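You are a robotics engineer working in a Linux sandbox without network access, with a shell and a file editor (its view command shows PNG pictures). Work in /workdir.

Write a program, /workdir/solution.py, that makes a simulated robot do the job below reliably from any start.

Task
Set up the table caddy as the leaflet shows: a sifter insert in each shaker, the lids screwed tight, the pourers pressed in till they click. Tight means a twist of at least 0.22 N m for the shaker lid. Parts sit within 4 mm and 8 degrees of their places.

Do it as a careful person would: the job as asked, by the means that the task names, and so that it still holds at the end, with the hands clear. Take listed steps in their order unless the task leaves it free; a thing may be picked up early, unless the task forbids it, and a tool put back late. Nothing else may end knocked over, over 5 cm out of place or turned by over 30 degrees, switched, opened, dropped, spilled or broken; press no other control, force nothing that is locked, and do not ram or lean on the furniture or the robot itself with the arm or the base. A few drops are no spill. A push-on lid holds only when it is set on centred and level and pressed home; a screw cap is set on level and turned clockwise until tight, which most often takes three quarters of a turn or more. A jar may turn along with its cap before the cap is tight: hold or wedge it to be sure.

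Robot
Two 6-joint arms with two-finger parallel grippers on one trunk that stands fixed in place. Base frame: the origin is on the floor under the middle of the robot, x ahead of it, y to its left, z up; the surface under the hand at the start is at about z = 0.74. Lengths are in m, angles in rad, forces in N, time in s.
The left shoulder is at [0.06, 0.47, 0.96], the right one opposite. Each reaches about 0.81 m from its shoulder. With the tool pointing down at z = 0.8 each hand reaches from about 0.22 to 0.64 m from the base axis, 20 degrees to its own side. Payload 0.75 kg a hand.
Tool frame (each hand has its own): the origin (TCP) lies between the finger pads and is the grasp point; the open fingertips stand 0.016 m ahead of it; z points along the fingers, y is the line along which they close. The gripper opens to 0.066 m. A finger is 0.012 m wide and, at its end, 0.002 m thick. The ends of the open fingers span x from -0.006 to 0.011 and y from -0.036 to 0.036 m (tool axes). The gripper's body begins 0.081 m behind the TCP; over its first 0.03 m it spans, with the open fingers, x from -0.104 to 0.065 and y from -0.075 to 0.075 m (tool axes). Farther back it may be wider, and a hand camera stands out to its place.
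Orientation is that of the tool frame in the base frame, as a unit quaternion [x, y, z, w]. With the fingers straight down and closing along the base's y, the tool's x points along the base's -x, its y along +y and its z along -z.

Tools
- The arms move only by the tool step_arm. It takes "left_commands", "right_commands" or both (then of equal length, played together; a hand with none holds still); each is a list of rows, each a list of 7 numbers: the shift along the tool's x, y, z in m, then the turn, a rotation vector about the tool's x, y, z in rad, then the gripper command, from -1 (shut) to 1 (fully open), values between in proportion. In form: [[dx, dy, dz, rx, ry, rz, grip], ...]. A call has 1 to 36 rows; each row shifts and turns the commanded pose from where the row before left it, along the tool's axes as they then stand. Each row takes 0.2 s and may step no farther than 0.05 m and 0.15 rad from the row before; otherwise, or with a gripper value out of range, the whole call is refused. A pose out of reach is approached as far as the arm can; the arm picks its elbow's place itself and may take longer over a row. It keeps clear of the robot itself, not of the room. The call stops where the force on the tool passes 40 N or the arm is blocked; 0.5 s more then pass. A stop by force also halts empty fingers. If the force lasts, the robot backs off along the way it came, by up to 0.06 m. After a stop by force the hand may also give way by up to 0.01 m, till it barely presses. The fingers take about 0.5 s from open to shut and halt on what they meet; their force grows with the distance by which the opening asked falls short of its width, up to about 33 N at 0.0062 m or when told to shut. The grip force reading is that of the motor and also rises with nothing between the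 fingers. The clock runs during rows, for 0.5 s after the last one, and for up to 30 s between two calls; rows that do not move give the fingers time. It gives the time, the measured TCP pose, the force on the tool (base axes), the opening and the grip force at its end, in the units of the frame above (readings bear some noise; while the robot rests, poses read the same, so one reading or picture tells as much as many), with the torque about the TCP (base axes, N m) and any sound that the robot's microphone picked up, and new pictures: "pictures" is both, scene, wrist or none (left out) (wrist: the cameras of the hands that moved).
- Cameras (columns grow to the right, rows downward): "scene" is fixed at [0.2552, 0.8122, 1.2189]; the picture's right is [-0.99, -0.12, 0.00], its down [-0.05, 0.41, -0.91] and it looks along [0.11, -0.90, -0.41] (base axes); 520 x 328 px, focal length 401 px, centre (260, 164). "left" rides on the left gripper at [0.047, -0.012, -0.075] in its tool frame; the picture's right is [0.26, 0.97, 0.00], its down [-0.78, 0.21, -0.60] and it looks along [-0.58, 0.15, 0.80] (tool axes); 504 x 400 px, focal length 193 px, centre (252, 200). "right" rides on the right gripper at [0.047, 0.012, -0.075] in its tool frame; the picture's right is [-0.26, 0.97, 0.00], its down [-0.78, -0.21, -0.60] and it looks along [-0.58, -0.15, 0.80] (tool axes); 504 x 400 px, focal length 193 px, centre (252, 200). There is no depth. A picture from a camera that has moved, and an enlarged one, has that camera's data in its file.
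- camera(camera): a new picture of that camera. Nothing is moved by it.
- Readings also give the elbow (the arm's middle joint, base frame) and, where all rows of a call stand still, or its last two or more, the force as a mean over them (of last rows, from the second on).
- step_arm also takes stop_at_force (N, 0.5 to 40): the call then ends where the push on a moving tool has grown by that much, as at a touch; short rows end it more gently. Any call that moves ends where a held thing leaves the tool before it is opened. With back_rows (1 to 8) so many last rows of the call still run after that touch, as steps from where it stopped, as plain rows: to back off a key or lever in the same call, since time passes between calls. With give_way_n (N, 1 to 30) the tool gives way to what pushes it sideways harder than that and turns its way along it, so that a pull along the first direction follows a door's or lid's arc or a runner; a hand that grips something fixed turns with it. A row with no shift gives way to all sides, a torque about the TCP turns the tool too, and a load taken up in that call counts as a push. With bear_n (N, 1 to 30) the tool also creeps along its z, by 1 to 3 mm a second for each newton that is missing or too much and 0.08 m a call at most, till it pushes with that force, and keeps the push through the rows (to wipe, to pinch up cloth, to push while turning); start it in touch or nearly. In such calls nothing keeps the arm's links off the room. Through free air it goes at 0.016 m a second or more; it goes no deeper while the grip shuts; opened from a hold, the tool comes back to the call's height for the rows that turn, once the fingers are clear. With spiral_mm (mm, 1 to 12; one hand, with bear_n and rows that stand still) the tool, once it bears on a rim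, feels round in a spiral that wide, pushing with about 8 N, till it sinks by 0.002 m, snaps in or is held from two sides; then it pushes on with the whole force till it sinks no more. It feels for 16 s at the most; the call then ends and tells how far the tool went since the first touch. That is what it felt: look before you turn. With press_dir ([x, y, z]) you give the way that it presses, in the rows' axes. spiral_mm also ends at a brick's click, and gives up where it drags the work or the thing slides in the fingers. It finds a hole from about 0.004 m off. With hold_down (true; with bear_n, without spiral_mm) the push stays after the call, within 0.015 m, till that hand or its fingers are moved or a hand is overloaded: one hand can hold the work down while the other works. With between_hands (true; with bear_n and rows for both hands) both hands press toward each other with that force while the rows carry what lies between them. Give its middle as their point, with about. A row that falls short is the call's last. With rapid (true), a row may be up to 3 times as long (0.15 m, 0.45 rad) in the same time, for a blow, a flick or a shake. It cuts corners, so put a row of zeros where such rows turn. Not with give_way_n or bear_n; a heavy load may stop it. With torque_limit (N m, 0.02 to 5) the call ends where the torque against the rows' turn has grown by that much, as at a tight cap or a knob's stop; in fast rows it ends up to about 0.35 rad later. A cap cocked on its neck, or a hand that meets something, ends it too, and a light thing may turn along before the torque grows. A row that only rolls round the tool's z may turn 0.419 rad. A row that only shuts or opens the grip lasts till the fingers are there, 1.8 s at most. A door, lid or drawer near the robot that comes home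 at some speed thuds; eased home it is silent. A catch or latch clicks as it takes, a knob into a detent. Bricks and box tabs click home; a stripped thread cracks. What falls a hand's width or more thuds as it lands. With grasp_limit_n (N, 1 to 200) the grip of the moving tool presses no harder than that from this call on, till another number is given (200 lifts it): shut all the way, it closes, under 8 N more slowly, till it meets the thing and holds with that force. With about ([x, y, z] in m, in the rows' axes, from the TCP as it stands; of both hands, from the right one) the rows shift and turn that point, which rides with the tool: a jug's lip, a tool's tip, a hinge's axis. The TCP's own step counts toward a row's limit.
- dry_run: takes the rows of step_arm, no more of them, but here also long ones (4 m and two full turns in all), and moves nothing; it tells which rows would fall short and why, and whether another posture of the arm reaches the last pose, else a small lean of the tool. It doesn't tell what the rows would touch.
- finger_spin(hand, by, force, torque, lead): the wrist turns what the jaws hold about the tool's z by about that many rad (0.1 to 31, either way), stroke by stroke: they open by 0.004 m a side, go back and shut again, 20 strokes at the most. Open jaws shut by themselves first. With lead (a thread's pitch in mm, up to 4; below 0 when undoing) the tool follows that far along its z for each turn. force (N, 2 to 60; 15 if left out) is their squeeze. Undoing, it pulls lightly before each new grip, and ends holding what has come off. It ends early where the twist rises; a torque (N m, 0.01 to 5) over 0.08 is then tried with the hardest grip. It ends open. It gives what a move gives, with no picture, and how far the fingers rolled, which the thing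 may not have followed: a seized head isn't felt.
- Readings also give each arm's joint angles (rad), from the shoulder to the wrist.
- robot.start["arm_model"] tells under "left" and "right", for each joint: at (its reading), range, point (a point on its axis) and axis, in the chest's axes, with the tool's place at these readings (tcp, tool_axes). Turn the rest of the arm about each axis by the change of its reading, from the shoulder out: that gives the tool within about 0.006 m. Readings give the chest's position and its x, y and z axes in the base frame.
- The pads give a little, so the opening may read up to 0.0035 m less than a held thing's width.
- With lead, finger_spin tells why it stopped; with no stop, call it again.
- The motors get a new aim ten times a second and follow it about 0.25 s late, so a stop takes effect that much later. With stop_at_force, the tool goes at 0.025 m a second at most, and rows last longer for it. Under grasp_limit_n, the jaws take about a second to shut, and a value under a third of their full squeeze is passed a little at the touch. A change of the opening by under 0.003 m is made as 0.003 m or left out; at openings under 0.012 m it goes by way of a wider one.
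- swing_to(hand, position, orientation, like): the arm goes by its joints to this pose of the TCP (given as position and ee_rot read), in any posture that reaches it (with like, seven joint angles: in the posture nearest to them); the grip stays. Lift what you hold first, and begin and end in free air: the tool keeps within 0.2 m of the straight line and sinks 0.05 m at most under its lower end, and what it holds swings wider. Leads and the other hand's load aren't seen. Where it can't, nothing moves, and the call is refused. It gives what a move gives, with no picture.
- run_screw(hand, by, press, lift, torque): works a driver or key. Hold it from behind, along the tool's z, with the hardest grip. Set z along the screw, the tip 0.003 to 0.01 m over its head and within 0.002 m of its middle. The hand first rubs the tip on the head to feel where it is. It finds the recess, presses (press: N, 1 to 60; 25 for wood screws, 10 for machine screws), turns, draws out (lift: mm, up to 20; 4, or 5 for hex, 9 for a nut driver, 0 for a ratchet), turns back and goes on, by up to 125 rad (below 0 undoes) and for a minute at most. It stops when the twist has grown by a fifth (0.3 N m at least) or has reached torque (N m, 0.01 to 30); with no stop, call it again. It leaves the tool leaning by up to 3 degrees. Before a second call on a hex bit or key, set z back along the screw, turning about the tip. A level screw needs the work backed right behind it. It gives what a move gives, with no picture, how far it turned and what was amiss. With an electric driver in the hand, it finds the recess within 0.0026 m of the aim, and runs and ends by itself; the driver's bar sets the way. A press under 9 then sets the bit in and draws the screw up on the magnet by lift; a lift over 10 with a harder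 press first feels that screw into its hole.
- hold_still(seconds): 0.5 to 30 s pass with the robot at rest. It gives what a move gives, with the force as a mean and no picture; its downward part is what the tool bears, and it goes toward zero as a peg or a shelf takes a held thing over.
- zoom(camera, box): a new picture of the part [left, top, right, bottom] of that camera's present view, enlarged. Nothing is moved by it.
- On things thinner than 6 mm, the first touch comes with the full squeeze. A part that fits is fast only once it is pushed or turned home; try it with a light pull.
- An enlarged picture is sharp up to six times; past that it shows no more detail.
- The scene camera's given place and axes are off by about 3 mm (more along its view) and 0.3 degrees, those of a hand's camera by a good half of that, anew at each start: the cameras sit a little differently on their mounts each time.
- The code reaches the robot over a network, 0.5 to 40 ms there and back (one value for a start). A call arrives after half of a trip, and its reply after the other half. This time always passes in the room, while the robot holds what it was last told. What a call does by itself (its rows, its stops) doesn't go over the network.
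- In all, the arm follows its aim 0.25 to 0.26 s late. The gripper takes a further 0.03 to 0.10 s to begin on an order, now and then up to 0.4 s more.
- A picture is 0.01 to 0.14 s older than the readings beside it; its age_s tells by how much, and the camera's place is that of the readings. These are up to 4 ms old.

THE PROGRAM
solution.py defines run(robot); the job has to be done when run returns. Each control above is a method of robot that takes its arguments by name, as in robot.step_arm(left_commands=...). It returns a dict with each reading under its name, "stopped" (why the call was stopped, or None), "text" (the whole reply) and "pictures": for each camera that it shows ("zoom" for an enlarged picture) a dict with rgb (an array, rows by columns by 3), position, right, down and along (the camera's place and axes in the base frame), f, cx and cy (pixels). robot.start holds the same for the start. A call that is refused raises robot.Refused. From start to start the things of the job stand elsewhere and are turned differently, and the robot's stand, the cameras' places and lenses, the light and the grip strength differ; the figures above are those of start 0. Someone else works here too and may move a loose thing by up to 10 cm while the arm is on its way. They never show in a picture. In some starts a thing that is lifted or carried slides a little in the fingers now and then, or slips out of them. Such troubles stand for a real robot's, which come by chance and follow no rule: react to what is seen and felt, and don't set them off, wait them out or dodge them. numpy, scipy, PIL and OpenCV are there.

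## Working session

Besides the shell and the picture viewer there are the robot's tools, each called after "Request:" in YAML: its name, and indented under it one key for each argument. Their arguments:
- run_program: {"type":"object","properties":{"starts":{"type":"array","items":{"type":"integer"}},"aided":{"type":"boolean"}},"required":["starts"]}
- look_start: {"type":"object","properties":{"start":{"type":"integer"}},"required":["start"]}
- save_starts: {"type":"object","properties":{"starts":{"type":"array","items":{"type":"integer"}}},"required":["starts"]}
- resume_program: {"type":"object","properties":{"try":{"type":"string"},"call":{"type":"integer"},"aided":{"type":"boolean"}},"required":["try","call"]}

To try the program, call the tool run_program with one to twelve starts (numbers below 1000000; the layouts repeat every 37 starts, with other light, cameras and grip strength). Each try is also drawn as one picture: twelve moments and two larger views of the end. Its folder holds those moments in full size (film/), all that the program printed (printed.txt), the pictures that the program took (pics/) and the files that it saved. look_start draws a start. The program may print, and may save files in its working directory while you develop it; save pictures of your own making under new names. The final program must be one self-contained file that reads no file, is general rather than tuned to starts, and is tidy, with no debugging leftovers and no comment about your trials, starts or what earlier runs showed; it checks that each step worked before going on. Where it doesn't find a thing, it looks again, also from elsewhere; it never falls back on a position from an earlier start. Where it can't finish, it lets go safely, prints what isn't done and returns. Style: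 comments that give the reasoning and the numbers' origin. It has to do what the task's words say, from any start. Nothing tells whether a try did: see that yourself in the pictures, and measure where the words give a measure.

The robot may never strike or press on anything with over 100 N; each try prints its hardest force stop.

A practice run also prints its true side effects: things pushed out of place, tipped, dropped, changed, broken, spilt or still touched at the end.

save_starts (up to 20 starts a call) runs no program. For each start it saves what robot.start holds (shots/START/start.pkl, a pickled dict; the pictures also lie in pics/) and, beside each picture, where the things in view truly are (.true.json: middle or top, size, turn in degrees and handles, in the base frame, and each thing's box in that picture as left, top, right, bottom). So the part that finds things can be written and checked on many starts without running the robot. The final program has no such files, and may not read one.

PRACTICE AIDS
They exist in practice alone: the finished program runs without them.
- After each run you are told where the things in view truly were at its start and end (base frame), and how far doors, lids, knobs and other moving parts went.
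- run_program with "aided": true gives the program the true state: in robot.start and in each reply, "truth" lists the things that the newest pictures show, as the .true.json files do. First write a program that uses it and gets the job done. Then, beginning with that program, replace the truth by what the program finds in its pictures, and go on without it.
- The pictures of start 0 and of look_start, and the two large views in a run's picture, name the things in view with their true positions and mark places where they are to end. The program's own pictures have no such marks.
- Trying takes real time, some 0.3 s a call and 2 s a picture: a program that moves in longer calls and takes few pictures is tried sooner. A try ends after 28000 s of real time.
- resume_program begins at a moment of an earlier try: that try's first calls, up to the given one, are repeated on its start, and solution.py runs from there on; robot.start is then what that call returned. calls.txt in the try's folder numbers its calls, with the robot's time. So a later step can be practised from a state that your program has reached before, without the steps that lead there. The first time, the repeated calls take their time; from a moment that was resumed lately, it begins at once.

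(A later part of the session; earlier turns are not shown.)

```bash
cd /workdir && cat src/10_geometry.py src/20_kinematics.py src/25_arm.py
```

```text
import copy
import functools
import itertools

import cv2
import numpy as np
from scipy.sparse.csgraph import dijkstra
from scipy.spatial.transform import Rotation

# ---------------------------------------------------------------- geometry
# A pose is a 4 x 4 matrix in the base frame. Lengths are in m, angles in rad.

UP = np.array([0.0, 0.0, 1.0])
DOWN = np.diag([-1.0, 1.0, -1.0])  # fingers down, closing along the base's y


def rot_about(axis, a):
    """Turns about the x, y or z axis, for one angle or for many."""
    i, j = (axis + 1) % 3, (axis + 2) % 3
    R = np.zeros(np.shape(a) + (3, 3))
    R[..., axis, axis], R[..., j, i] = 1, np.sin(a)
    R[..., i, i] = R[..., j, j] = np.cos(a)
    R[..., i, j] = -R[..., j, i]
    return R


rot_x, rot_y, rot_z = (functools.partial(rot_about, axis) for axis in range(3))


def rot(vector):
    return cv2.Rodrigues(np.array(vector, float))[0]


def rotvec(R):
    return Rotation.from_matrix(R).as_rotvec()


def pose(p=(0, 0, 0), R=None):
    T = np.zeros(np.shape(p)[:-1] + (4, 4))
    T[..., :3, :3], T[..., :3, 3], T[..., 3, 3] = np.eye(3) if R is None else R, p, 1
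    return T


def inv(T):
    return pose(-T[:3, :3].T @ T[:3, 3], T[:3, :3].T)


def apply(T, points):
    return np.asarray(points) @ T[:3, :3].T + T[:3, 3]


def shifted(T, by):
    return pose(T[:3, 3] + by, T[:3, :3])


def nudged(T, twist):
    """T shifted by twist[:3] and turned about its origin by twist[3:], in base axes."""
    return pose(T[:3, 3] + twist[:3], rot(twist[3:]) @ T[:3, :3])


def between(A, B):
    """The twist that nudges A into B."""
    return np.r_[B[:3, 3] - A[:3, 3], rotvec(B[:3, :3] @ A[:3, :3].T)]


def norm(v):
    return np.linalg.norm(v, axis=-1)


def unit(v):
    return v / (norm(v)[..., None] + 1e-12)


def wrap(a, period=2 * np.pi):
    return (a + period / 2) % period - period / 2


def heading(v):
    return np.arctan2(v[1], v[0])


def compass(a):
    return np.array([np.cos(a), np.sin(a), 0.0])


def tool_axes(yaw, lean=0.0, towards=0.0):
    """Fingers down and turned by yaw, their tips then swung by lean towards a heading."""
    return rot(compass(towards - np.pi / 2) * lean) @ rot_z(yaw) @ DOWN


def grid(*axes):
    return np.stack(np.meshgrid(*axes, indexing="ij"), -1).reshape(-1, len(axes))


def span(half, step):
    """Evenly spaced values from -half to half, zero among them."""
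    n = int(round(half / step))
    return np.arange(-n, n + 1) * step


def robust_fit(residual, sigma, scale, x=None, rounds=4):
    """Gauss-Newton with Cauchy weights; the unknowns are held near zero by their sigma.

    Returns the unknowns, the last residuals and the unknowns' covariance."""
    sigma = np.asarray(sigma, float)
    u = np.zeros(len(sigma)) if x is None else x / sigma
    r = residual(u * sigma)
    J = np.array([(residual((u + 1e-3 * e) * sigma) - r) / 1e-3 for e in np.eye(len(u))]).T
    for _ in range(rounds):
        w = 1 / (scale ** 2 + r ** 2)
        H = (J.T * w) @ J + np.eye(len(u))
        u = u - np.linalg.solve(H, J.T @ (w * r) + u)
        r = residual(u * sigma)
    return u * sigma, r, np.linalg.inv(H) * np.outer(sigma, sigma)
# ---------------------------------------------------------------- the arms' kinematics
# Link lengths as robot.start["arm_model"] gives them. The upper arm has a 0.06 m dog-leg.
UPPER_ARM, FOREARM, HAND = 0.3059, 0.3, 0.1997
DOG_LEG = np.arctan2(0.06, 0.3)
LINK_TO_TOOL = np.array([[0.0, 0, 1], [0, 1, 0], [-1, 0, 0]])
# Joint ranges with a margin; the elbow also stays 0.2 rad short of a straight arm.
JOINT_LOW = np.array([-1.7, -1.2, DOG_LEG + 0.2, -2.6, 0.12, -2.95])
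JOINT_HIGH = np.array([1.7, 1.17, 2.6, 2.6, 2.12, 2.95])


class Kinematics:
    """One arm. Joints: shoulder yaw and pitch, elbow, forearm roll, wrist pitch, wrist roll.

    The true joints are the read ones plus constant offsets and a sag that grows with the
    reach. These, and how the camera sits on its mount, are in `errors` once calibrated."""

    # How large each error may be: six offsets, two sags, the camera's shift and turn.
    SIGMA = np.array([0.02, 0.012, 0.012, 0.05, 0.03, 0.04, 0.01, 0.01] + [0.002] * 3 + [0.003] * 3)

    def __init__(self, name, start):
        self.name = name
        self.side = -1 if name == "left" else 1  # the left arm is the right one mirrored
        self.shoulder = np.array(start["arm_model"][name]["point"][1]) + start["chest position"]
        self.errors = np.zeros(len(self.SIGMA))
        self.cast = np.zeros(3, np.float32)  # its camera's colour cast
        picture = start["pictures"][name]
        self.mount = inv(self.read_pose(start)) @ camera_pose(picture)
        self.focal, self.frame = picture["f"], np.array(picture["rgb"].shape[1::-1])

    def read_pose(self, reply):
        R = Rotation.from_quat(reply[self.name + "_ee_rot"]).as_matrix()
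        return pose(reply[self.name + "_position"], R)

    def read_joints(self, reply):
        a, s = reply[self.name + "_joint angles"], self.side
        return np.array([s * a[0], a[1], a[3], s * a[4], a[5], s * a[6]])

    def links(self, q):
        """The forearm's pose, at the wrist, and the tool's; for one set of joints or for many."""
        yaw, pitch, bend, roll, flex, spin = q.T
        upper = rot_z(yaw) @ rot_y(pitch + DOG_LEG - np.pi / 2)
        forearm = rot_z(yaw) @ rot_y(pitch + bend - np.pi / 2)
        wrist = self.shoulder + UPPER_ARM * upper[..., 0] + FOREARM * forearm[..., 0]
        R = forearm @ rot_x(roll) @ rot_y(flex) @ rot_x(spin) @ LINK_TO_TOOL
        return pose(wrist, forearm), pose(wrist + HAND * R[..., 2], R)

    def forward(self, q):
        return self.links(q)[1]

    def inverse(self, T):
        """Elbow-up joints for poses (..., 4, 4); NaN where the wrist is out of reach."""
        R = T[..., :3, :3]
        w = T[..., :3, 3] - HAND * R[..., 2] - self.shoulder
        c = ((w ** 2).sum(-1) - UPPER_ARM ** 2 - FOREARM ** 2) / (2 * UPPER_ARM * FOREARM)
        bend = np.arccos(np.where(abs(c) < 1, c, np.nan))
        yaw = np.arctan2(w[..., 1], w[..., 0])
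        rise = np.arctan2(w[..., 2], np.hypot(w[..., 0], w[..., 1])) + np.arctan2(
            FOREARM * np.sin(bend), UPPER_ARM + FOREARM * np.cos(bend))
        dip = bend - rise
        x = np.stack([np.cos(yaw) * np.cos(dip), np.sin(yaw) * np.cos(dip), -np.sin(dip)], -1)
        y = np.stack([-np.sin(yaw), np.cos(yaw), 0 * yaw], -1)
        M = np.stack([x, y, np.cross(x, y)], -2) @ R @ LINK_TO_TOOL.T
        return np.stack([yaw, np.pi / 2 - DOG_LEG - rise, bend + DOG_LEG,
                         np.arctan2(M[..., 1, 0], -M[..., 2, 0]),
                         np.arccos(np.clip(M[..., 0, 0], -1, 1)),
                         np.arctan2(M[..., 0, 1], M[..., 0, 2])], -1)

    def offsets(self, q, errors=None):
        e = self.errors if errors is None else errors
        upper, fore = np.sin(q[1] + DOG_LEG), np.sin(q[1] + q[2])  # the links' lever arms
        return e[:6] + [0, e[6] * (upper + fore - 1.5), e[7] * (fore - 1), 0, 0, 0]

    def correction(self, q, errors=None):
        """What turns a pose read at the joints q into the true one."""
        return self.forward(q + self.offsets(q, errors)) @ inv(self.forward(q))

    def remount(self, errors=None):
        """The true camera in the frame of the given one."""
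        e = self.errors if errors is None else errors
        return pose(e[8:11], rot(e[11:14]))
# ---------------------------------------------------------------- moving an arm
FULL_GAP = 0.066
# A soft joint rests BIAS short of its aim from gravity, and BAND more from friction in the
# way that it last moved (rad, found by stepping each joint to and fro).
BIAS = np.array([0.0, -0.017, -0.006, 0.0, -0.002, 0.0])
BAND = np.array([0.002, 0.012, 0.005, 0.003, 0.003, 0.002])
STIFFNESS = np.array([120, 280, 250, 45, 110, 20.0])  # N m per rad, from pressing on the table


class Stopped(Exception):
    """A move ended early: it met something, or the held thing left the fingers."""


class Arm(Kinematics):
    """Moves one arm to true poses. It keeps track of the commanded pose, `aim`."""

    def __init__(self, robot, name):
        super().__init__(name, robot.start)
        self.robot = robot
        self.reply = robot.start
        self.aim = self.read_pose(self.reply)
        self.target = self.joints  # where the joints are meant to be
        self.lead, self.way = BIAS.copy(), np.zeros(6)  # aim minus target, and the last way
        self.opening = FULL_GAP
        self.adrift = True  # whether the aim is only roughly known
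        self.clicks = 0
        self.load, self.hold, self.width = None, None, 0.0  # the held part, the tool in its frame, its width

    @property
    def joints(self):
        return self.inverse(self.read_pose(self.reply))

    @property
    def pose(self):
        return self.true_pose(self.joints)

    @property
    def gap(self):
        return self.reply[self.name + "_finger_gap"]

    @property
    def goal(self):
        """Where the tool is meant to be."""
        return self.true_pose(self.target)

    @property
    def load_pose(self):
        return self.pose @ inv(self.hold)

    def true_pose(self, q):
        return self.forward(q + self.offsets(q))

    def joints_for(self, T):
        q = self.inverse(T)
        if not np.isfinite(q).all():
            raise Stopped("out of reach")
        return q - self.offsets(q - self.errors[:6])

    def rows_to(self, T):
        """Rows from the aim to T, split to keep within 0.05 m and 0.15 rad each."""
        start, twist = self.aim, between(self.aim, T)
        count = int(max(norm(twist[:3]) / 0.049, norm(twist[3:]) / 0.149)) + 1
        rows = []
        for k in range(1, count + 1):
            goal = nudged(start, twist * k / count)
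            step = inv(self.aim) @ goal
            rows.append([*step[:3, 3].tolist(), *rotvec(step[:3, :3]).tolist(),
                         2 * float(self.opening) / FULL_GAP - 1])
            self.aim = goal
        return rows

    def send(self, rows, **options):
        for k in range(0, len(rows), 36):
            self.reply = self.robot.step_arm(**{self.name + "_commands": rows[k:k + 36]},
                                             pictures="none", **options)
            self.clicks += "snap" in str(self.reply.get("heard"))
            if self.reply["stopped"] or "out of reach" in self.reply["text"]:
                self.take_over()
                raise Stopped(self.reply["stopped"] or "out of reach")

    def take_over(self):
        """After a stop or one of the robot's own skills, it goes on from where the tool is."""
        self.target = self.joints
        self.aim = self.forward(self.target + self.lead)
        self.adrift = True

    def follow(self, path, **options):
        """Goes through these joint places, leading each joint by its friction."""
        rows = []
        for q in path:
            way = np.where(abs(q - self.target) > 0.0007, np.sign(q - self.target), self.way)
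            self.lead = np.where(way == self.way, self.lead, BIAS + way * BAND)
            self.target, self.way = q, way
            rows += self.rows_to(self.forward(q + self.lead))
        self.send(rows, **options)

    def line_path(self, start, T, step):
        twist = between(start, T)
        count = int(max(norm(twist[:3]) / step, norm(twist[3:]) / min(0.13, 8 * step))) + 1
        return [self.joints_for(nudged(start, twist * k / count)) for k in range(1, count + 1)]

    def line(self, *poses, step=0.03, **options):
        """Straight lines through these true poses, `step` m in each 0.2 s."""
        path = []
        for start, T in zip((self.goal,) + poses, poses):
            path += self.line_path(start, T, step)
        self.follow(path, **options)

    def trim(self):
        """After a move in free air: what each joint still misses goes into its lead."""
        usual = BIAS + self.way * BAND
        self.lead = np.clip(self.lead + 0.6 * (self.target - self.joints), usual - 0.012, usual + 0.012)

    def press(self, T, force):
        """Aims past a pose by as much as the joints give under a downward force, so that the
        tool pushes straight and does not drift sideways."""
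        q = self.target = self.joints_for(T)
        sink = (self.forward(q)[2, 3] - self.forward(q + 1e-4 * np.eye(6))[:, 2, 3]) / 1e-4
        self.send(self.rows_to(self.forward(q + self.lead + sink * force / STIFFNESS)))

    def grip(self, opening, force=None):
        self.opening = float(np.clip(opening, 0, FULL_GAP))
        self.send(self.rows_to(self.aim), **({"grasp_limit_n": force} if force else {}))

    def swing(self, T):
        """To a pose in free air, by the robot's own joint move, which also fixes the aim."""
        self.target, self.way, self.lead = self.joints_for(T), np.zeros(6), BIAS.copy()
        self.aim, self.adrift = self.forward(self.target + self.lead), False
        self.reply = self.robot.swing_to(hand=self.name, position=self.aim[:3, 3].tolist(),
                                         orientation=Rotation.from_matrix(self.aim[:3, :3]).as_quat().tolist(),
                                         like=list(self.reply[self.name + "_joint angles"]))

    def travel(self, T, speed=1.0):
        """Along a straight line in joint space; at full speed the tool makes 0.2 m a second."""
        start, goal = self.target, self.joints_for(T)
        probe = self.forward(np.linspace(start, goal, 9))
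        twists = np.array([between(a, b) for a, b in zip(probe, probe[1:])])
        count = int(8 * max(norm(twists[:, :3]).max() / 0.04, norm(twists[:, 3:]).max() / 0.135) / speed) + 1
        self.follow(np.linspace(start, goal, count + 1)[1:])

    def rest(self):
        """Lets the arm come to rest, since a picture is up to 0.14 s older than its readings."""
        self.reply = self.robot.hold_still(seconds=0.5)

    def look(self, box=None):
        """A picture of this hand's camera, or of a box in it (as shares of its size), enlarged."""
        if box is None:
            return View(self.robot.camera(camera=self.name)["pictures"][self.name], self, self.reply)
        box = np.round(np.tile(self.frame, 2) * box).astype(int).tolist()
        return View(self.robot.zoom(camera=self.name, box=box)["pictures"]["zoom"], self, self.reply)

    def look_at(self, point, radius):
        """A picture enlarged to a ball round a point."""
        x, y, z = apply(inv(self.pose @ self.mount @ self.remount()), point)
        z = max(z, 0.02)
        half = np.clip(self.focal * radius * norm([x, y, z]) / z ** 2 / self.frame[1], 1 / 12, 1 / 2)
        middle = np.clip(self.focal * np.array([x, y]) / z / self.frame + 0.5, half, 1 - half)
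        return self.look(np.r_[middle - half, middle + half])
```

```bash
cd /workdir && cat src/30_views.py src/40_calibration.py
```

```text
# ---------------------------------------------------------------- pictures

def camera_pose(picture):
    u, _, v = np.linalg.svd(np.array([picture["right"], picture["down"], picture["along"]]).T)
    return pose(picture["position"], u @ v)


# The corners of one finger in tool axes, y counted from its pad, as the hand cameras show it.
FINGER = np.array([[x * s, y, z] for s in (1, -1) for x, y, z in
                   [(0.007, 0, 0.016), (0.007, 0.004, 0.016), (0.018, 0.002, -0.056),
                    (0.016, 0.036, -0.05)]])


FINGER_MOUNT = np.array([[x * s, y, z] for s in (1, -1) for x, y, z in
                         [(0.019, 0.003, -0.056), (0.019, 0.003, -0.07), (0.02, 0.018, -0.047),
                          (0.02, 0.05, -0.047), (0.02, 0.05, -0.07)]])


def sample(image, uv, nearest=False):
    """The image's values at pixel places (..., 2); zero outside."""
    n = uv.size // 2
    flat = np.zeros((-(-max(n, 1) // 1024) * 1024, 2), np.float32)  # remap wants short rows
    flat[:n] = uv.reshape(-1, 2)
    out = cv2.remap(image, flat.reshape(-1, 1024, 2), None,
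                    cv2.INTER_NEAREST if nearest else cv2.INTER_LINEAR)
    return out.reshape(len(flat), -1)[:n].reshape(uv.shape[:-1] + image.shape[2:])


def tones(rgb):
    """Red over green, green over blue and lightness, all as logarithms: a surface keeps the
    first two, and a step keeps all three, in bright and in dim light."""
    c = np.log(rgb.astype(np.float32) + 8)
    return c @ np.array([[1, 0, 1 / 3], [-1, 1, 1 / 3], [0, -1, 1 / 3]], np.float32)


def colour_cast(pictures):
    """Most of the room is grey, so the commonest colour in a camera's pictures is its cast."""
    c = np.vstack([tones(cv2.blur(rgb, (5, 5))[::4, ::4]).reshape(-1, 3) for rgb in pictures])
    c = c[(c[:, 2] > 4.2) & (c[:, 2] < 5.4), :2]
    cast = np.median(c, 0)
    for _ in range(5):
        cast = c[norm(c - cast) < 0.08].mean(0)
    return np.r_[cast, 0].astype(np.float32)


class View:
    """A picture with its camera. `free` is 0 where the camera's own fingers are."""

    def __init__(self, picture, kin=None, reply=None):
        self.rgb = cv2.GaussianBlur(np.asarray(picture["rgb"], np.uint8), (0, 0), 0.6)  # less grain
        self.small = tones(cv2.pyrDown(cv2.pyrDown(self.rgb)))
        self.f = picture["f"]
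        self.centre = np.array([picture["cx"], picture["cy"]]) - 0.5  # pixel middles are whole
        self.given = self.T = camera_pose(picture)
        self.kin = kin
        self.free = np.ones(self.rgb.shape[:2], np.uint8)
        if kin:
            self.joints = kin.read_joints(reply)
            self.T = self.true_pose()
            self.mask_fingers(reply[kin.name + "_finger_gap"])

    def copy(self):
        twin = copy.copy(self)
        twin.free = self.free.copy()
        return twin

    def true_pose(self, errors=None):
        return self.kin.correction(self.joints, errors) @ self.given @ self.kin.remount(errors)

    def mask_fingers(self, gap):
        camera = self.kin.mount @ self.kin.remount()
        for side in (1, -1):
            for part in (FINGER, FINGER_MOUNT):
                uv = self.project((part + [0, gap / 2, 0]) * [1, side, 1], camera)
                hull = cv2.convexHull(np.clip(uv, -3e4, 3e4).astype(np.int32))
                cv2.fillConvexPoly(self.free, hull, 0)
        margin = 2 * int(0.02 * self.f) + 1  # 2 mm at the fingertips, for the mount's error
        self.free = cv2.erode(self.free, np.ones((margin, margin), np.uint8))

    @property
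    def eye(self):
        return self.T[:3, 3]

    def project(self, points, T=None):
        T = self.T if T is None else T
        X = (points - T[:3, 3]) @ T[:3, :3]
        return self.f * X[..., :2] / np.maximum(X[..., 2:], 1e-4) + self.centre

    def rays(self, uv):
        xy = (np.asarray(uv, float) - self.centre) / self.f
        return np.concatenate([xy, np.ones_like(xy[..., :1])], -1) @ self.T[:3, :3].T

    def on_level(self, uv, z):
        d = self.rays(uv)
        return self.eye + d * (z - self.eye[2]) / np.minimum(d[..., 2:], -1e-3)

    def sees(self, points):
        return sample(self.free, self.project(points), True) > 0

    def pixel_size(self, point):
        return max((point - self.eye) @ self.T[:3, 2], 0.02) / self.f

    def colours(self, uv):
        return tones(sample(self.rgb, uv)) - self.kin.cast

    def snap(self, points, outward, along, reach, tone=0, towards=None):
        """Looks for each model edge within `reach` pixels across it.

        tone tells whether its inside is darker (-1) or lighter (1); or `towards` is the way
        that the colour steps going outward. With neither, any step counts.
        Returns the pixels found, the edges' normals there and the steps' strengths."""
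        uv = self.project(points)
        t = unit(self.project(points + 1e-3 * along) - uv)
        n = np.stack([t[:, 1], -t[:, 0]], 1)
        n *= np.sign(((self.project(points + 1e-3 * outward) - uv) * n).sum(1))[:, None]
        pitch = max(0.5, reach / 10)
        s = span(reach + 3 * pitch, pitch)
        line = uv[:, None] + n[:, None] * s[:, None]
        rgb = sum(np.float32(sample(self.rgb, line + k * pitch * t[:, None])) for k in (-2, 0, 2)) / 3
        d, plain = (c[:, 4:] + c[:, 3:-1] - c[:, 1:-3] - c[:, :-4] for c in (tones(rgb), rgb))
        if towards is None:
            tone = np.reshape(tone, (-1, 1))
            step = (norm(d[..., :2]) + np.where(tone, -tone * d[..., 2], abs(d[..., 2]))) / 2
        else:
            step = d @ towards / 2
        s = s[2:-2]
        k = (step * np.exp(-0.5 * (s / reach) ** 2))[:, 1:-1].argmax(1) + 1
        strength = step[np.arange(len(k)), k]
        # Logarithms draw a blurred edge towards its dark side, so the plain values place it.
        plain = (plain * plain[np.arange(len(k)), k][:, None]).sum(-1)
        k = np.where(abs(s - s[k][:, None]) < 1.2 + pitch, plain, -1)[:, 1:-1].argmax(1) + 1
        a, b, c = (plain[np.arange(len(k)), k + j] for j in (-1, 0, 1))
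        offset = s[k] + pitch * np.clip((a - c) / np.minimum(2 * (a - 2 * b + c), -1e-6), -1, 1)
        clear = sample(self.free, line[:, ::3], True).min(1) > 0
        return uv + n * offset[:, None], n, strength * clear


def sharpest(views, points, count):
    """For each view and point: whether it is among the few that show the point largest."""
    size = np.array([v.sees(points) * v.f / norm(points - v.eye) for v in views])
    limit = np.sort(size, 0)[-min(count, len(views))]
    return (size >= np.maximum(limit, 0.3 * size.max(0))) & (size > 0)
# ---------------------------------------------------------------- caddy, board and calibration
# Heights of the table and of the yellow board on it, and the caddy's measures. The caddy's
# frame lies in the middle of its top: x runs along the rows, y from the labels to the back.
TABLE_Z, BOARD_Z, CADDY_Z = 0.740, 0.754, 0.782
CADDY_SIZE, BOARD_SIZE = np.array([0.29, 0.16]), np.array([0.32, 0.88])
# Each place as the leaflet shows it: x, y, length and width of the opening.
PLACES = {
    "chilli flakes": (-0.105, -0.042, 0.0465, 0.0465), "oregano": (-0.035, -0.042, 0.0465, 0.0465),
    "cheese": (0.035, -0.042, 0.0465, 0.0465), "salt": (0.105, -0.042, 0.0465, 0.0465),
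    "olive oil": (-0.105, 0.030, 0.0465, 0.0465), "chilli oil": (-0.035, 0.030, 0.0465, 0.0465),
    "vinegar": (0.035, 0.030, 0.0465, 0.0465), "toothpicks": (0.105, 0.020, 0.031, 0.031),
    "card": (0.105, 0.0645, 0.0575, 0.0035),
}
BRIGHTER = np.array([0.0, 0.0, 1.0])
LESS_YELLOW = np.array([-0.5, -1.0, 0.0])


def rectangle(x, y, length, width, step):
    """Points round a level rectangle, with their outward normals."""
    points, normals = [], []
    for k in range(4):
        n, t = compass(k * np.pi / 2), compass((k + 1) * np.pi / 2)
        half, side = (length / 2, width) if k % 2 == 0 else (width / 2, length)
        for s in span(max(side / 2 - step * 0.7, 0), step):
            points.append([x, y, 0] + n * half + t * s)
            normals.append(n)
    return np.array(points), np.array(normals)


POCKET_EDGES = [np.vstack(a) for a in zip(*(rectangle(*p, 0.008) for p in PLACES.values()))]


def flat_pose(x, y, yaw, z):
    return pose([x, y, z], rot_z(yaw))


def board_and_wood(view):
    """Masks of the board's yellow, about (0.07, 0.30) in `tones`, and the caddy's red brown."""
    c = tones(cv2.GaussianBlur(view.rgb, (0, 0), 0.8)) - view.kin.cast
    red, warm = c[..., 0], c[..., 1]
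    board = (warm > 0.17) & (red < 0.45 * warm) & (red > -0.1 * warm)
    wood = (warm > 0.08) & (red > 0.6 * warm) & (red < 3 * warm) & (red > 0.14)
    return board, wood


def from_above(views, masks, z, corner, shape, step):
    """For each cell of a level grid, the share of the views in which a mask covers it."""
    cells = grid(corner[0] + np.arange(shape[0]) * step, corner[1] + np.arange(shape[1]) * step, [z])
    hits, seen = np.zeros(len(cells)), np.zeros(len(cells))
    for view, mask in zip(views, masks):
        uv = view.project(cells)
        weight = sample(view.free, uv, True) / norm(cells - view.eye) ** 2
        hits += weight * sample(mask.astype(np.uint8), uv, True)
        seen += weight
    return (hits / (seen + 1)).reshape(shape).astype(np.float32)


def best_box(share, corner, step, size, yaws):
    """Middle and heading of the box of this size that holds most of a map's patch."""
    best = (-np.inf,)
    n = int(norm(size) / step) | 1
    cells = grid(span(n // 2, 1), span(n // 2, 1), [0]) * step
    for yaw in yaws:
        box = (abs(cells @ rot_z(yaw))[:, :2] < size / 2).all(1).reshape(n, n).astype(np.float32)
        fit = cv2.filter2D(share - 0.4, -1, box, borderType=cv2.BORDER_CONSTANT)
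        i, j = np.unravel_index(fit.argmax(), fit.shape)
        best = max(best, (fit[i, j] / box.sum(), corner[0] + i * step, corner[1] + j * step, yaw))
    return np.array(best[1:]) if best[0] > 0.05 else None


def pocket_match(view, caddies):
    """How well the pockets' rims, dark inside, show at each of these caddy poses."""
    points, normals = POCKET_EDGES
    sides = [view.project(np.einsum("kij,nj->kni", caddies[:, :3, :3], points + s * normals)
                          + caddies[:, None, :3, 3]) for s in (0.002, -0.002)]
    grey = np.log(cv2.GaussianBlur(view.rgb[..., 0], (0, 0), 0.7).astype(np.float32) + 12)
    step = np.clip(sample(grey, sides[0]) - sample(grey, sides[1]), -0.2, 0.2)
    return (step * sample(view.free, sides[0], True) * sample(view.free, sides[1], True)).sum(1)


def search_caddy(view, x, y, yaw, far, turn):
    """The best match near a guess, first in steps of 4 mm and then of 1.5 mm."""
    for shifts, turns in ((span(far, 0.004), span(turn, 0.04)), (span(0.003, 0.0015), span(0.03, 0.015))):
        tries = grid(x + shifts, y + shifts, yaw + turns)
        scores = pocket_match(view, np.array([flat_pose(*t, CADDY_Z) for t in tries]))
        x, y, yaw = tries[scores.argmax()]
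    return scores.max(), flat_pose(x, y, yaw, CADDY_Z)


def board_edges(view, board):
    """The board's outline as this view has it: its foot where the side shows, else its top."""
    points, normals = rectangle(0, 0, *BOARD_SIZE, 0.015)
    side_shows = ((apply(inv(board), view.eye) - points) * normals).sum(1) > 0
    return points - np.outer(side_shows, UP) * (BOARD_Z - TABLE_Z), normals


def calibrate(views, kins):
    """Finds caddy and board, and with them the arms' errors, from all the views together.

    Returns the poses of the caddy and of the board's top, or None."""
    for kin in kins:
        kin.cast = colour_cast([v.rgb for v in views if v.kin is kin])
    corner, shape, step = np.array([0.15, -0.8]), (175, 375), 0.004
    boards, woods = zip(*(board_and_wood(v) for v in views))
    wood = from_above(views, woods, CADDY_Z, corner, shape, step)
    rough = best_box(wood, corner, step, CADDY_SIZE, span(np.pi / 2, 0.04))
    yellow = from_above(views, boards, BOARD_Z, corner, shape, step)
    board = best_box(np.maximum(yellow, wood / 2), corner, step, BOARD_SIZE, span(0.15, 0.015))
    if rough is None or board is None:
        return None

    # Uncalibrated cameras disagree by up to 4 cm, so each view finds the pockets by itself.
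    # The slot and the small pocket tell the caddy's two ends apart.
    good = [v for v in views if v.sees(apply(flat_pose(*rough[:3], CADDY_Z), POCKET_EDGES[0])).mean() > 0.6
            and norm(v.eye[:2] - rough[:2]) < 0.35]
    matches = [[search_caddy(v, *rough[:2], rough[2] + flip, 0.04, 0.12) for v in good] for flip in (0, np.pi)]
    flip = int(np.argmax([sum(score for score, _ in m) for m in matches]))
    found = {v: T for v, (score, T) in zip(good, matches[flip]) if score > 8}
    if any(sum(v.kin is k for v in found) < 2 for k in kins):
        return None

    n = len(Kinematics.SIGMA)
    first = np.r_[np.zeros(2 * n), rough[:2], rough[2] + flip * np.pi, board]
    sigma = np.r_[Kinematics.SIGMA, Kinematics.SIGMA, 0.03, 0.03, 0.1, 0.03, 0.03, 0.1]

    def unpack(x):
        x = first + x
        return ({k: x[i * n:][:n] for i, k in enumerate(kins)},
                flat_pose(*x[-6:-3], CADDY_Z), flat_pose(*x[-3:], BOARD_Z))

    def residual(x):
        errors, caddy, board = unpack(x)
        cameras = {v: v.true_pose(errors[v.kin]) for v in views}
        return np.concatenate([
            ((v.project(apply(caddy if pockets else board, p), cameras[v]) - uv) * normal).sum(1)
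            for v, pockets, p, uv, normal in edges])

    x = np.zeros(len(sigma))
    for k, (pocket_reach, board_reach) in enumerate([(3, 0), (4, 14), (3, 6), (2, 3), (2, 2)]):
        edges = []
        errors, caddy, board = unpack(x)
        for v in views:
            if k > 0 or v in found:
                T = caddy if k > 0 else found[v]
                p, out = POCKET_EDGES[0], POCKET_EDGES[1] @ T[:3, :3].T
                uv, normal, strength = v.snap(apply(T, p), out, np.cross(UP, out), pocket_reach, towards=BRIGHTER)
                ok = (strength > 0.05) & (norm(apply(T, p) - v.eye) < 0.45)
                edges.append((v, True, p[ok], uv[ok], normal[ok]))
            if board_reach:
                p, out = board_edges(v, board)
                out = out @ board[:3, :3].T
                uv, normal, strength = v.snap(apply(board, p), out, np.cross(UP, out), board_reach, towards=LESS_YELLOW)
                ok = (strength > 0.1) & (norm(apply(board, p) - v.eye) < 0.55)
                edges.append((v, False, p[ok], uv[ok], normal[ok]))
        for scale in ([20, 3, 1] if k == 0 else [pocket_reach / 2.5]):
            x, r, _ = robust_fit(residual, sigma, scale, x)
        errors, caddy, board = unpack(x)
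        for kin in kins:
            kin.errors = errors[kin]
        for v in views:
            v.T = v.true_pose()
    return (caddy, board) if np.median(abs(r)) < 0.7 else None
```

```bash
cd /workdir && cat src/50_shapes.py src/55_kinds.py
```

```text
# ---------------------------------------------------------------- the parts' shapes
# A shape is a list of short edge pieces. Its frame lies in the middle of its foot, z up.
# Measures are in mm here, taken from close pictures of the parts.

def ring(radius, count=20):
    a = np.arange(count) * 2 * np.pi / count
    return np.c_[np.cos(a), np.sin(a)] * radius * 2 / (1 + np.cos(np.pi / count))


def square(half, corner):
    """A square with rounded corners."""
    return np.array([(half - corner) * np.sqrt(2) * compass((k + 0.5) * np.pi / 2)[:2]
                     + corner * compass((k + j / 2) * np.pi / 2)[:2] for k in range(4) for j in range(3)])


def edge(a, b, normal, outward, paint, weight, beyond=None):
    """Pieces of about 9 mm. A face's edge shows while the face does; the edge between two
    faces of a round wall (`beyond` is the second) shows where it is the wall's outline."""
    count = max(1, int(round(norm(b - a) / 9)))
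    return [(a + (b - a) * (k + 0.5) / count, unit(b - a), normal, outward,
             np.zeros(3) if beyond is None else beyond, paint, weight * norm(b - a) / count)
            for k in range(count)]


def face(corners, paint, weight=1.0, hole=False):
    """A flat face or a mark on one; its corners go anticlockwise seen from outside."""
    corners = np.array(corners, float)
    following = np.roll(corners, -1, 0)
    normal = unit(np.cross(corners, following).sum(0))
    return sum((edge(a, b, normal, np.cross(unit(b - a), normal) * (-1 if hole else 1), paint, weight)
                for a, b in zip(corners, following)), [])


def level(outline, z):
    return np.c_[outline, np.full(len(outline), z)]


def wall(low, high, paint, weight=1.0, rims=(True, True)):
    """The wall between two outlines."""
    along = unit(np.roll(low, -1, 0) - low)
    normals = unit(np.cross(along, high - low))
    pieces = []
    for k, n in enumerate(normals):
        j, rise = (k + 1) % len(low), np.cross(n, along[k])
        pieces += edge(low[k], high[k], n, unit(n + normals[k - 1]), paint, weight, normals[k - 1])
        if rims[0]:
            pieces += edge(low[k], low[j], n, -rise, paint, weight)
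        if rims[1]:
            pieces += edge(high[k], high[j], n, rise, paint, weight)
    return pieces


def block(outline, z0, z1, paint, top=None, weight=1.0):
    low, high = level(outline, z0), level(outline, z1)
    return (wall(low, high, paint, weight, (True, False)) + face(high, top or paint, weight)
            + face(low[::-1], paint, weight))


def marks(left, right, low, high, distance, sides, paint, weight):
    """The same oblong mark on several upright sides, the first of them facing along y."""
    corners = np.array([[distance, left, low], [distance, right, low], [distance, right, high], [distance, left, high]])
    return sum((face(corners @ rot_z(np.pi / 2 + 2 * np.pi * k / sides).T, paint, weight) for k in range(sides)), [])


def tube(radius, z0, z1, paint, weight=1.0, rims=(False, False), count=20):
    return wall(level(ring(radius, count), z0), level(ring(radius, count), z1), paint, weight, rims)


def disc(radius, z, paint, weight=1.0, hole=False, at=(0, 0), count=20):
    return face(level(ring(radius, count) + at, z), paint, weight, hole)


def skyline(radius, z, paint, weight=1.0):
    """The top rim of a round wall, where it is the part's outline."""
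    corners = level(ring(radius), z)
    return sum((edge(a, b, n, unit(n + UP), paint, weight, UP) for a, b in zip(corners, np.roll(corners, -1, 0))
                for n in [np.cross(unit(b - a), UP)]), [])


def bottle_edges(label, contents, label_z, inner, filled, neck_z, height, neck, bore):
    return (marks(-15.3, 15.3, label_z - 8.1, label_z + 8.1, 22.6, 4, label, 2.0)
            + block(square(inner, 3.5), 3, filled, contents, weight=0.7)
            + tube(neck, neck_z, height, "glass", 0.3)
            + disc(neck, height, "glass", 0.3) + disc(bore, height, "glass", 0.3, True))


def insert_edges():
    return (tube(18, 7, 12.2, "white", 0.3, (True, False)) + disc(18.2, 12.5, "white", 0.5) + skyline(18.1, 12.6, "white")
            + disc(2.4, 12.5, "black", 4.0, count=6)
            + tube(14.7, 0, 3, "white", 0.4, (True, False)) + face(level(ring(15), 0)[::-1], "white", 0.5))


def lid_edges():
    return (tube(22.5, 0.5, 19, "black", 1.0, (True, False)) + disc(22.3, 19.6, "lid top")
            + face(level(ring(22.5), 0.5)[::-1], "black"))


def pot_edges():
    return (tube(15, 0, 42.5, "mirror", 0.5, (True, False)) + disc(14.8, 43, "steel")
            + face(level(ring(14.8), 0)[::-1], "mirror")
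            + tube(11, 46, 61, "picks", 1.0, (True, True), 12))


def card_edges():
    """The sheet, its red band, and the stem and the bar of its number."""
    return (marks(-28, 28, 0, 100, 1, 2, "paper", 0.5) + marks(-28, 28, 93.2, 100, 1, 2, "red", 1.0)
            + marks(3.5, 11.5, 44, 72, 1, 2, "red", 1.0) + marks(-15.5, 15.5, 36.5, 43, 1, 2, "red", 1.0))


def pourer_edges():
    """Its spout bends towards x."""
    knee, tip = level(ring(3.3, 8), 47), level(ring(2.5, 8) + (8.5, 0), 62.5)
    return (tube(12.3, 18.4, 26.5, "black", 1.0, (True, False)) + disc(12, 27.5, "black")
            + disc(7.8, 30.2, "steel", count=12)
            + wall(level(ring(4.3, 8), 33), knee, "mirror", 0.5, (False, False))
            + wall(knee, tip, "mirror", 0.5, (False, False)) + face(tip, "mirror"))


def caddy_edges():
    """The rim of its top and of each pocket."""
    def oblong(x, y, length, width):
        return level((np.array([(-1, -1), (1, -1), (1, 1), (-1, 1)]) * (length / 2, width / 2) + (x, y)) * 1000, 0)
    return face(oblong(0, 0, *CADDY_SIZE), "rim", 0.5) + sum((face(oblong(*p), "wood", hole=True) for p in PLACES.values()), [])


def on_leaflet(left, right, low, high):
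    """An oblong on the leaflet, which leans back by 30 degrees; x points away from its reader."""
    return np.array([(v / 2, -u, v * 0.866) for u, v in [(left, low), (right, low), (right, high), (left, high)]])


def leaflet_edges():
    """The sheet, and its dark plan of the caddy."""
    return face(on_leaflet(-212, 212, 3, 303), "paper", 0.3)[::3] + face(on_leaflet(38, 162, 15, 83), "brown")[::2]


# Each paint as close pictures show it: its hue in degrees (the heading of the first two
# `tones`), how widely that strays, the least and the most saturation, and whether it is darker
# (-1) or lighter (1) than what lies beside it. Glare pales a colour and the board tinges it.
PAINTS = {
    "red": (19, 0.2, 0.3, 3, -1), "flakes": (48, 0.25, 0.15, 3, 0), "red oil": (25, 0.3, 0.08, 3, 0),
    "green": (110, 0.16, 0.25, 3, -1), "oregano": (101, 0.16, 0.1, 3, 0), "olive": (90, 0.1, 0.08, 3, 0),
    "yellow": (77, 0.1, 0.42, 3, -1), "cheese": (80, 0.16, 0.06, 0.5, 0),
    "blue": (228, 0.16, 0.12, 3, -1), "salt": (76, 0.16, -0.15, 0.17, 0),
    "purple": (-27, 0.3, 0.12, 3, -1), "vinegar": (70, 0.16, -0.1, 0.4, 0),
    "white": (76, 0.16, -0.15, 0.16, 1), "black": (76, 0.16, -0.15, 0.6, -1),
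    "lid top": (76, 0.16, -0.15, 0.17, 0), "steel": (70, 0.16, -0.15, 0.2, 1),
    "mirror": (70, 0.16, -0.15, 0.7, 0), "picks": (66, 0.1, 0.1, 0.7, 0),
    "paper": (65, 0.16, -0.15, 0.25, 0), "glass": (90, 0.16, -0.3, 0.6, 0),
    "brown": (42, 0.25, 0.05, 3, -1), "wood": (42, 0.25, 0.05, 3, 1), "rim": (42, 0.25, 0.05, 3, 0),
}


def paint_table(paints):
    hue, *rest = np.float32([PAINTS[p] for p in paints]).T
    return np.array([np.cos(np.radians(hue)), np.sin(np.radians(hue)), *rest])


def likeness(colours, c, s, strays, least, most):
    """From 0 to 1: how well colours match a paint, whose hue has this cosine and sine."""
    along = colours[..., 0] * c + colours[..., 1] * s
    across = (colours[..., 1] * c - colours[..., 0] * s) / (0.035 + strays * abs(along))
    return np.clip(np.minimum(along - least, most - along) * 10 + 0.5, 0, 1) * np.exp(-0.5 * across ** 2)


class Shape:
    def __init__(self, pieces):
        points, along, normal, outward, beyond, paints, weight = zip(*pieces)
        self.along, self.normal, self.outward, self.beyond = np.float32([along, normal, outward, beyond])
        self.points, self.weight = np.float32(points) / 1000, np.float32(weight) / 1000
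        self.paints = np.array(paints)
        self.looks, self.tone = np.split(paint_table(paints), [5])
        self.tone = self.tone[0]
        self.outline = self.beyond.any(1)
        self.middle = (self.points.min(0) + self.points.max(0)) / 2

    def squeezed(self, way, share):
        twin = copy.copy(self)
        twin.points = np.float32(self.points - np.outer(self.points @ way, way) * (1 - share))
        return twin

    def showing(self, eyes):
        """How plainly each piece shows from these places (n, 3) in the shape's frame."""
        facing = eyes @ self.normal.T - (self.points * self.normal).sum(1)
        turns_away = facing * (eyes @ self.beyond.T - (self.points * self.beyond).sum(1)) < 0
        facing /= norm(eyes - self.middle)[:, None]
        return np.where(self.outline, turns_away, np.clip((facing - 0.1) * 2.5, 0, 1))

    def evidence(self, view, poses, straddle):
        """For each pose, the summed match of the pieces that show, and their summed weight.

        A piece matches where its paint lies `straddle` m inside it and another colour outside."""
        local = np.float32(inv(view.T)) @ poses
        weight = self.showing(-np.einsum("kji,kj->ki", local[:, :3, :3], local[:, :3, 3])) * self.weight
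        shown = np.flatnonzero(weight)
        k, n = np.divmod(shown, len(self.weight))
        ends = []  # pixels as complex numbers
        for s in (0, straddle):
            points = np.vstack([(self.points + np.float32(s) * self.outward).T, np.ones_like(self.weight)])
            x, y, z = ((local[:, axis] @ points).take(shown) for axis in range(3))
            ends.append((x + 1j * y) * (np.float32(view.f) / np.maximum(z, 1e-4)) + complex(*view.centre))
        across = ends[1] - ends[0]
        across *= np.maximum(1.7 / (abs(across) + 1e-6), 1)  # a picture blurs an edge over 3 pixels
        sides = [uv.view(np.float32).reshape(-1, 2) for uv in (ends[0] - across, ends[0] + across)]
        weight = weight.take(shown) * sample(view.free, sides[0], True) * sample(view.free, sides[1], True)
        inside, outside = map(view.colours, sides)
        step, tone = inside - outside, self.tone[n]
        contrast = np.hypot(step[:, 0], step[:, 1]) + np.where(tone, tone * step[:, 2], abs(step[:, 2]))
        match = likeness(inside, *self.looks.take(n, 1)) * np.clip(contrast * 4 - 0.15, 0, 1)
        return np.bincount(k, weight * match, len(poses)), np.bincount(k, weight, len(poses))

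    def match(self, views, poses, straddle, count=8):
        """From 0 to 1: how well the sharpest few views show this shape at each pose."""
        middles, poses = poses[:, :3, :3] @ self.middle + poses[:, :3, 3], np.float32(poses)
        cells, cell_of = np.unique(np.round(middles / 0.015) @ [1, 1j, 1e-3], return_index=True, return_inverse=True)[1:]
        best = sharpest(views, middles[cells], count)
        good, seen = np.zeros(len(poses)), np.full(len(poses), 0.15 * self.weight.sum())
        batch = 200000 // len(self.weight)
        for view, chosen in zip(views, best):
            used = np.flatnonzero(chosen[cell_of])
            for k in range(0, len(used), batch):
                some = used[k:k + batch]
                a, b = self.evidence(view, poses[some], straddle)
                good[some] += a
                seen[some] += b
        return good / seen

    def snap(self, view, T, reach):
        """Finds the pieces within `reach` m. Returns them, their pixels, normals and the pixels' size."""
        size, R = view.pixel_size(apply(T, self.middle)), T[:3, :3].T
        n = (self.showing(apply(inv(T), view.eye)[None])[0] > 0.3) & view.sees(apply(T, self.points))
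        n &= self.paints != "picks"  # they have no sharp outline
        if reach > 0.0015:
            n &= self.paints != "glass"  # too faint to be told from other edges nearby
        if not n.any():
            return np.zeros((0, 3)), np.zeros((0, 2)), np.zeros((0, 2)), size
        uv, normal, strength = view.snap(apply(T, self.points[n]), self.outward[n] @ R, self.along[n] @ R,
                                         max(reach / size, 1.5), self.tone[n])
        ok = strength > 0.04
        return self.points[n][ok], uv[ok], normal[ok], size

    def fit(self, views, T, sigma, reaches=(0.003, 0.002, 0.001)):
        return fit_edges([(self, T, v) for v in views], apply(T, self.middle), sigma, reaches) @ T


def fit_edges(members, middle, sigma, reaches=(0.003, 0.002, 0.001), x=np.zeros(6)):
    """The one move that lays the edges of all members (shape, pose, view) on their pictures'.

    sigma tells how far they may shift and turn about `middle`; reaches, how far to look in each round."""
    def move(x):
        return nudged(pose(middle), x) @ pose(-middle)

    def residual(x):
        M = move(x)
        return np.concatenate([((v.project(apply(M @ T, p)) - uv) * normal).sum(1) * size
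                               for (_, T, v), (p, uv, normal, size) in zip(members, edges)])

    for reach in reaches:
        edges = [shape.snap(v, move(x) @ T, reach) for shape, T, v in members]
        x = robust_fit(residual, sigma, reach / 2, x)[0]
    return move(x)
# ---------------------------------------------------------------- the kinds of parts

def tilted(angle, count):
    """Tipped by an angle towards each of several headings."""
    return [rot_z(a) @ rot_y(angle) for a in np.arange(count) * 2 * np.pi / count]


def turned(period, count):
    return [rot_z(a) for a in np.arange(count) * period / count]


def sketch(edges, count=48):
    """A few pieces that stand for them all in a first, wide search."""
    edges = [e for e in edges if e[5] != "glass" and (not e[4].any() or e[4][2] == 1)]
    total = np.cumsum([e[6] for e in edges])
    picked = np.unique(np.searchsorted(total, (np.arange(count) + 0.5) / count * total[-1]))
    return [(*edges[k][:6], total[-1] / len(picked)) for k in picked]


class Kind:
    """solids: (outline, from, to) in mm, which together hold the part.
    period: the turn about z after which it is the same again; 0 for a round part.
    key: a paint that few other things have. stances: the ways it may stand or lie.
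    sure: a match that only the true part reaches; other places stay under 0.7 of it."""

    def __init__(self, name, edges, solids, period, key, stances, sure, sunk=22):
        self.name, self.period, self.key, self.stances, self.sure = name, period, key, stances, sure
        self.shape, self.sketch = Shape(edges), Shape(sketch(edges))
        # What still shows once it is in its place.
        self.seated = Shape([e for e in edges if e[0][2] > sunk])
        self.solids = [np.vstack([level(outline, z0), level(outline, z1)]) / 1000 for outline, z0, z1 in solids]
        self.hull = np.vstack(self.solids)
        self.height = self.hull[:, 2].max()
        self.middle = UP * self.height / 2
        self.radius = norm(self.hull - self.middle).max()


# A bottle is square with cut corners. It stands, lies on a side, or lies on a cut corner.
BODY = np.array([(22.5, 17.5), (17.5, 22.5), (-17.5, 22.5), (-22.5, 17.5)])
BODY = np.vstack([BODY, -BODY])
BOTTLE_STANCES = [turned(np.pi / 2, 6), tilted(np.pi / 2, 24), [R @ rot_z(np.pi / 4) for R in tilted(np.pi / 2, 24)]]


def shaker(name, label, contents):
    return Kind(name, bottle_edges(label, contents, 34.2, 21.3, 51.5, 65, 78, 19, 16),
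                [(BODY, 0, 60), (ring(19, 12), 60, 78)], np.pi / 2, label, BOTTLE_STANCES, 0.4)


def cruet(name, label, contents):
    return Kind(name, bottle_edges(label, contents, 63, 20.6, 79, 106, 122, 12.2, 8.7),
                [(BODY, 0, 90), (ring(19, 12), 90, 100), (ring(12.2, 12), 100, 122)], np.pi / 2, label,
                BOTTLE_STANCES, 0.4)


SHAKERS = [shaker("chilli flakes", "red", "flakes"), shaker("oregano", "green", "oregano"),
           shaker("cheese", "yellow", "cheese"), shaker("salt", "blue", "salt")]
CRUETS = [cruet("olive oil", "green", "olive"), cruet("chilli oil", "red", "red oil"),
          cruet("vinegar", "purple", "vinegar")]
# Lids and inserts that have slid off the board lean on its edge.
INSERT = Kind("insert", insert_edges(), [(ring(15, 12), 0, 7.4), (ring(18, 12), 7.4, 13)], 0, None,
              [[np.eye(3)], tilted(0.8, 12)], 0.55, 7)
LID = Kind("lid", lid_edges(), [(ring(23, 12), 0, 20)], 0, None, [[np.eye(3)], tilted(0.53, 12)], 0.65, -1)
POT = Kind("toothpicks", pot_edges(), [(ring(15, 12), 0, 44), (ring(12, 12), 44, 62)], 0, None,
           [[np.eye(3)], tilted(np.pi / 2, 18), tilted(0.55, 8)], 0.45)
CARD = Kind("card", card_edges(), [(np.array([(28, 1), (-28, 1), (-28, -1), (28, -1)]), 0, 100)], np.pi, None,
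            [turned(np.pi, 18)], 0.3)
POURER = Kind("pourer", pourer_edges(), [(ring(8.5, 12), 0, 18), (ring(12.1, 12), 18, 30), (ring(8, 8) + (3.5, 0), 30, 64)],
              2 * np.pi, None, [[np.eye(3)]], 0.45, 17)
WANTED = {**dict.fromkeys(SHAKERS + CRUETS, 1), LID: 4, INSERT: 4, POURER: 3, CARD: 1, POT: 1}
CADDY, LEAFLET = Shape(caddy_edges()), Shape(leaflet_edges())
```

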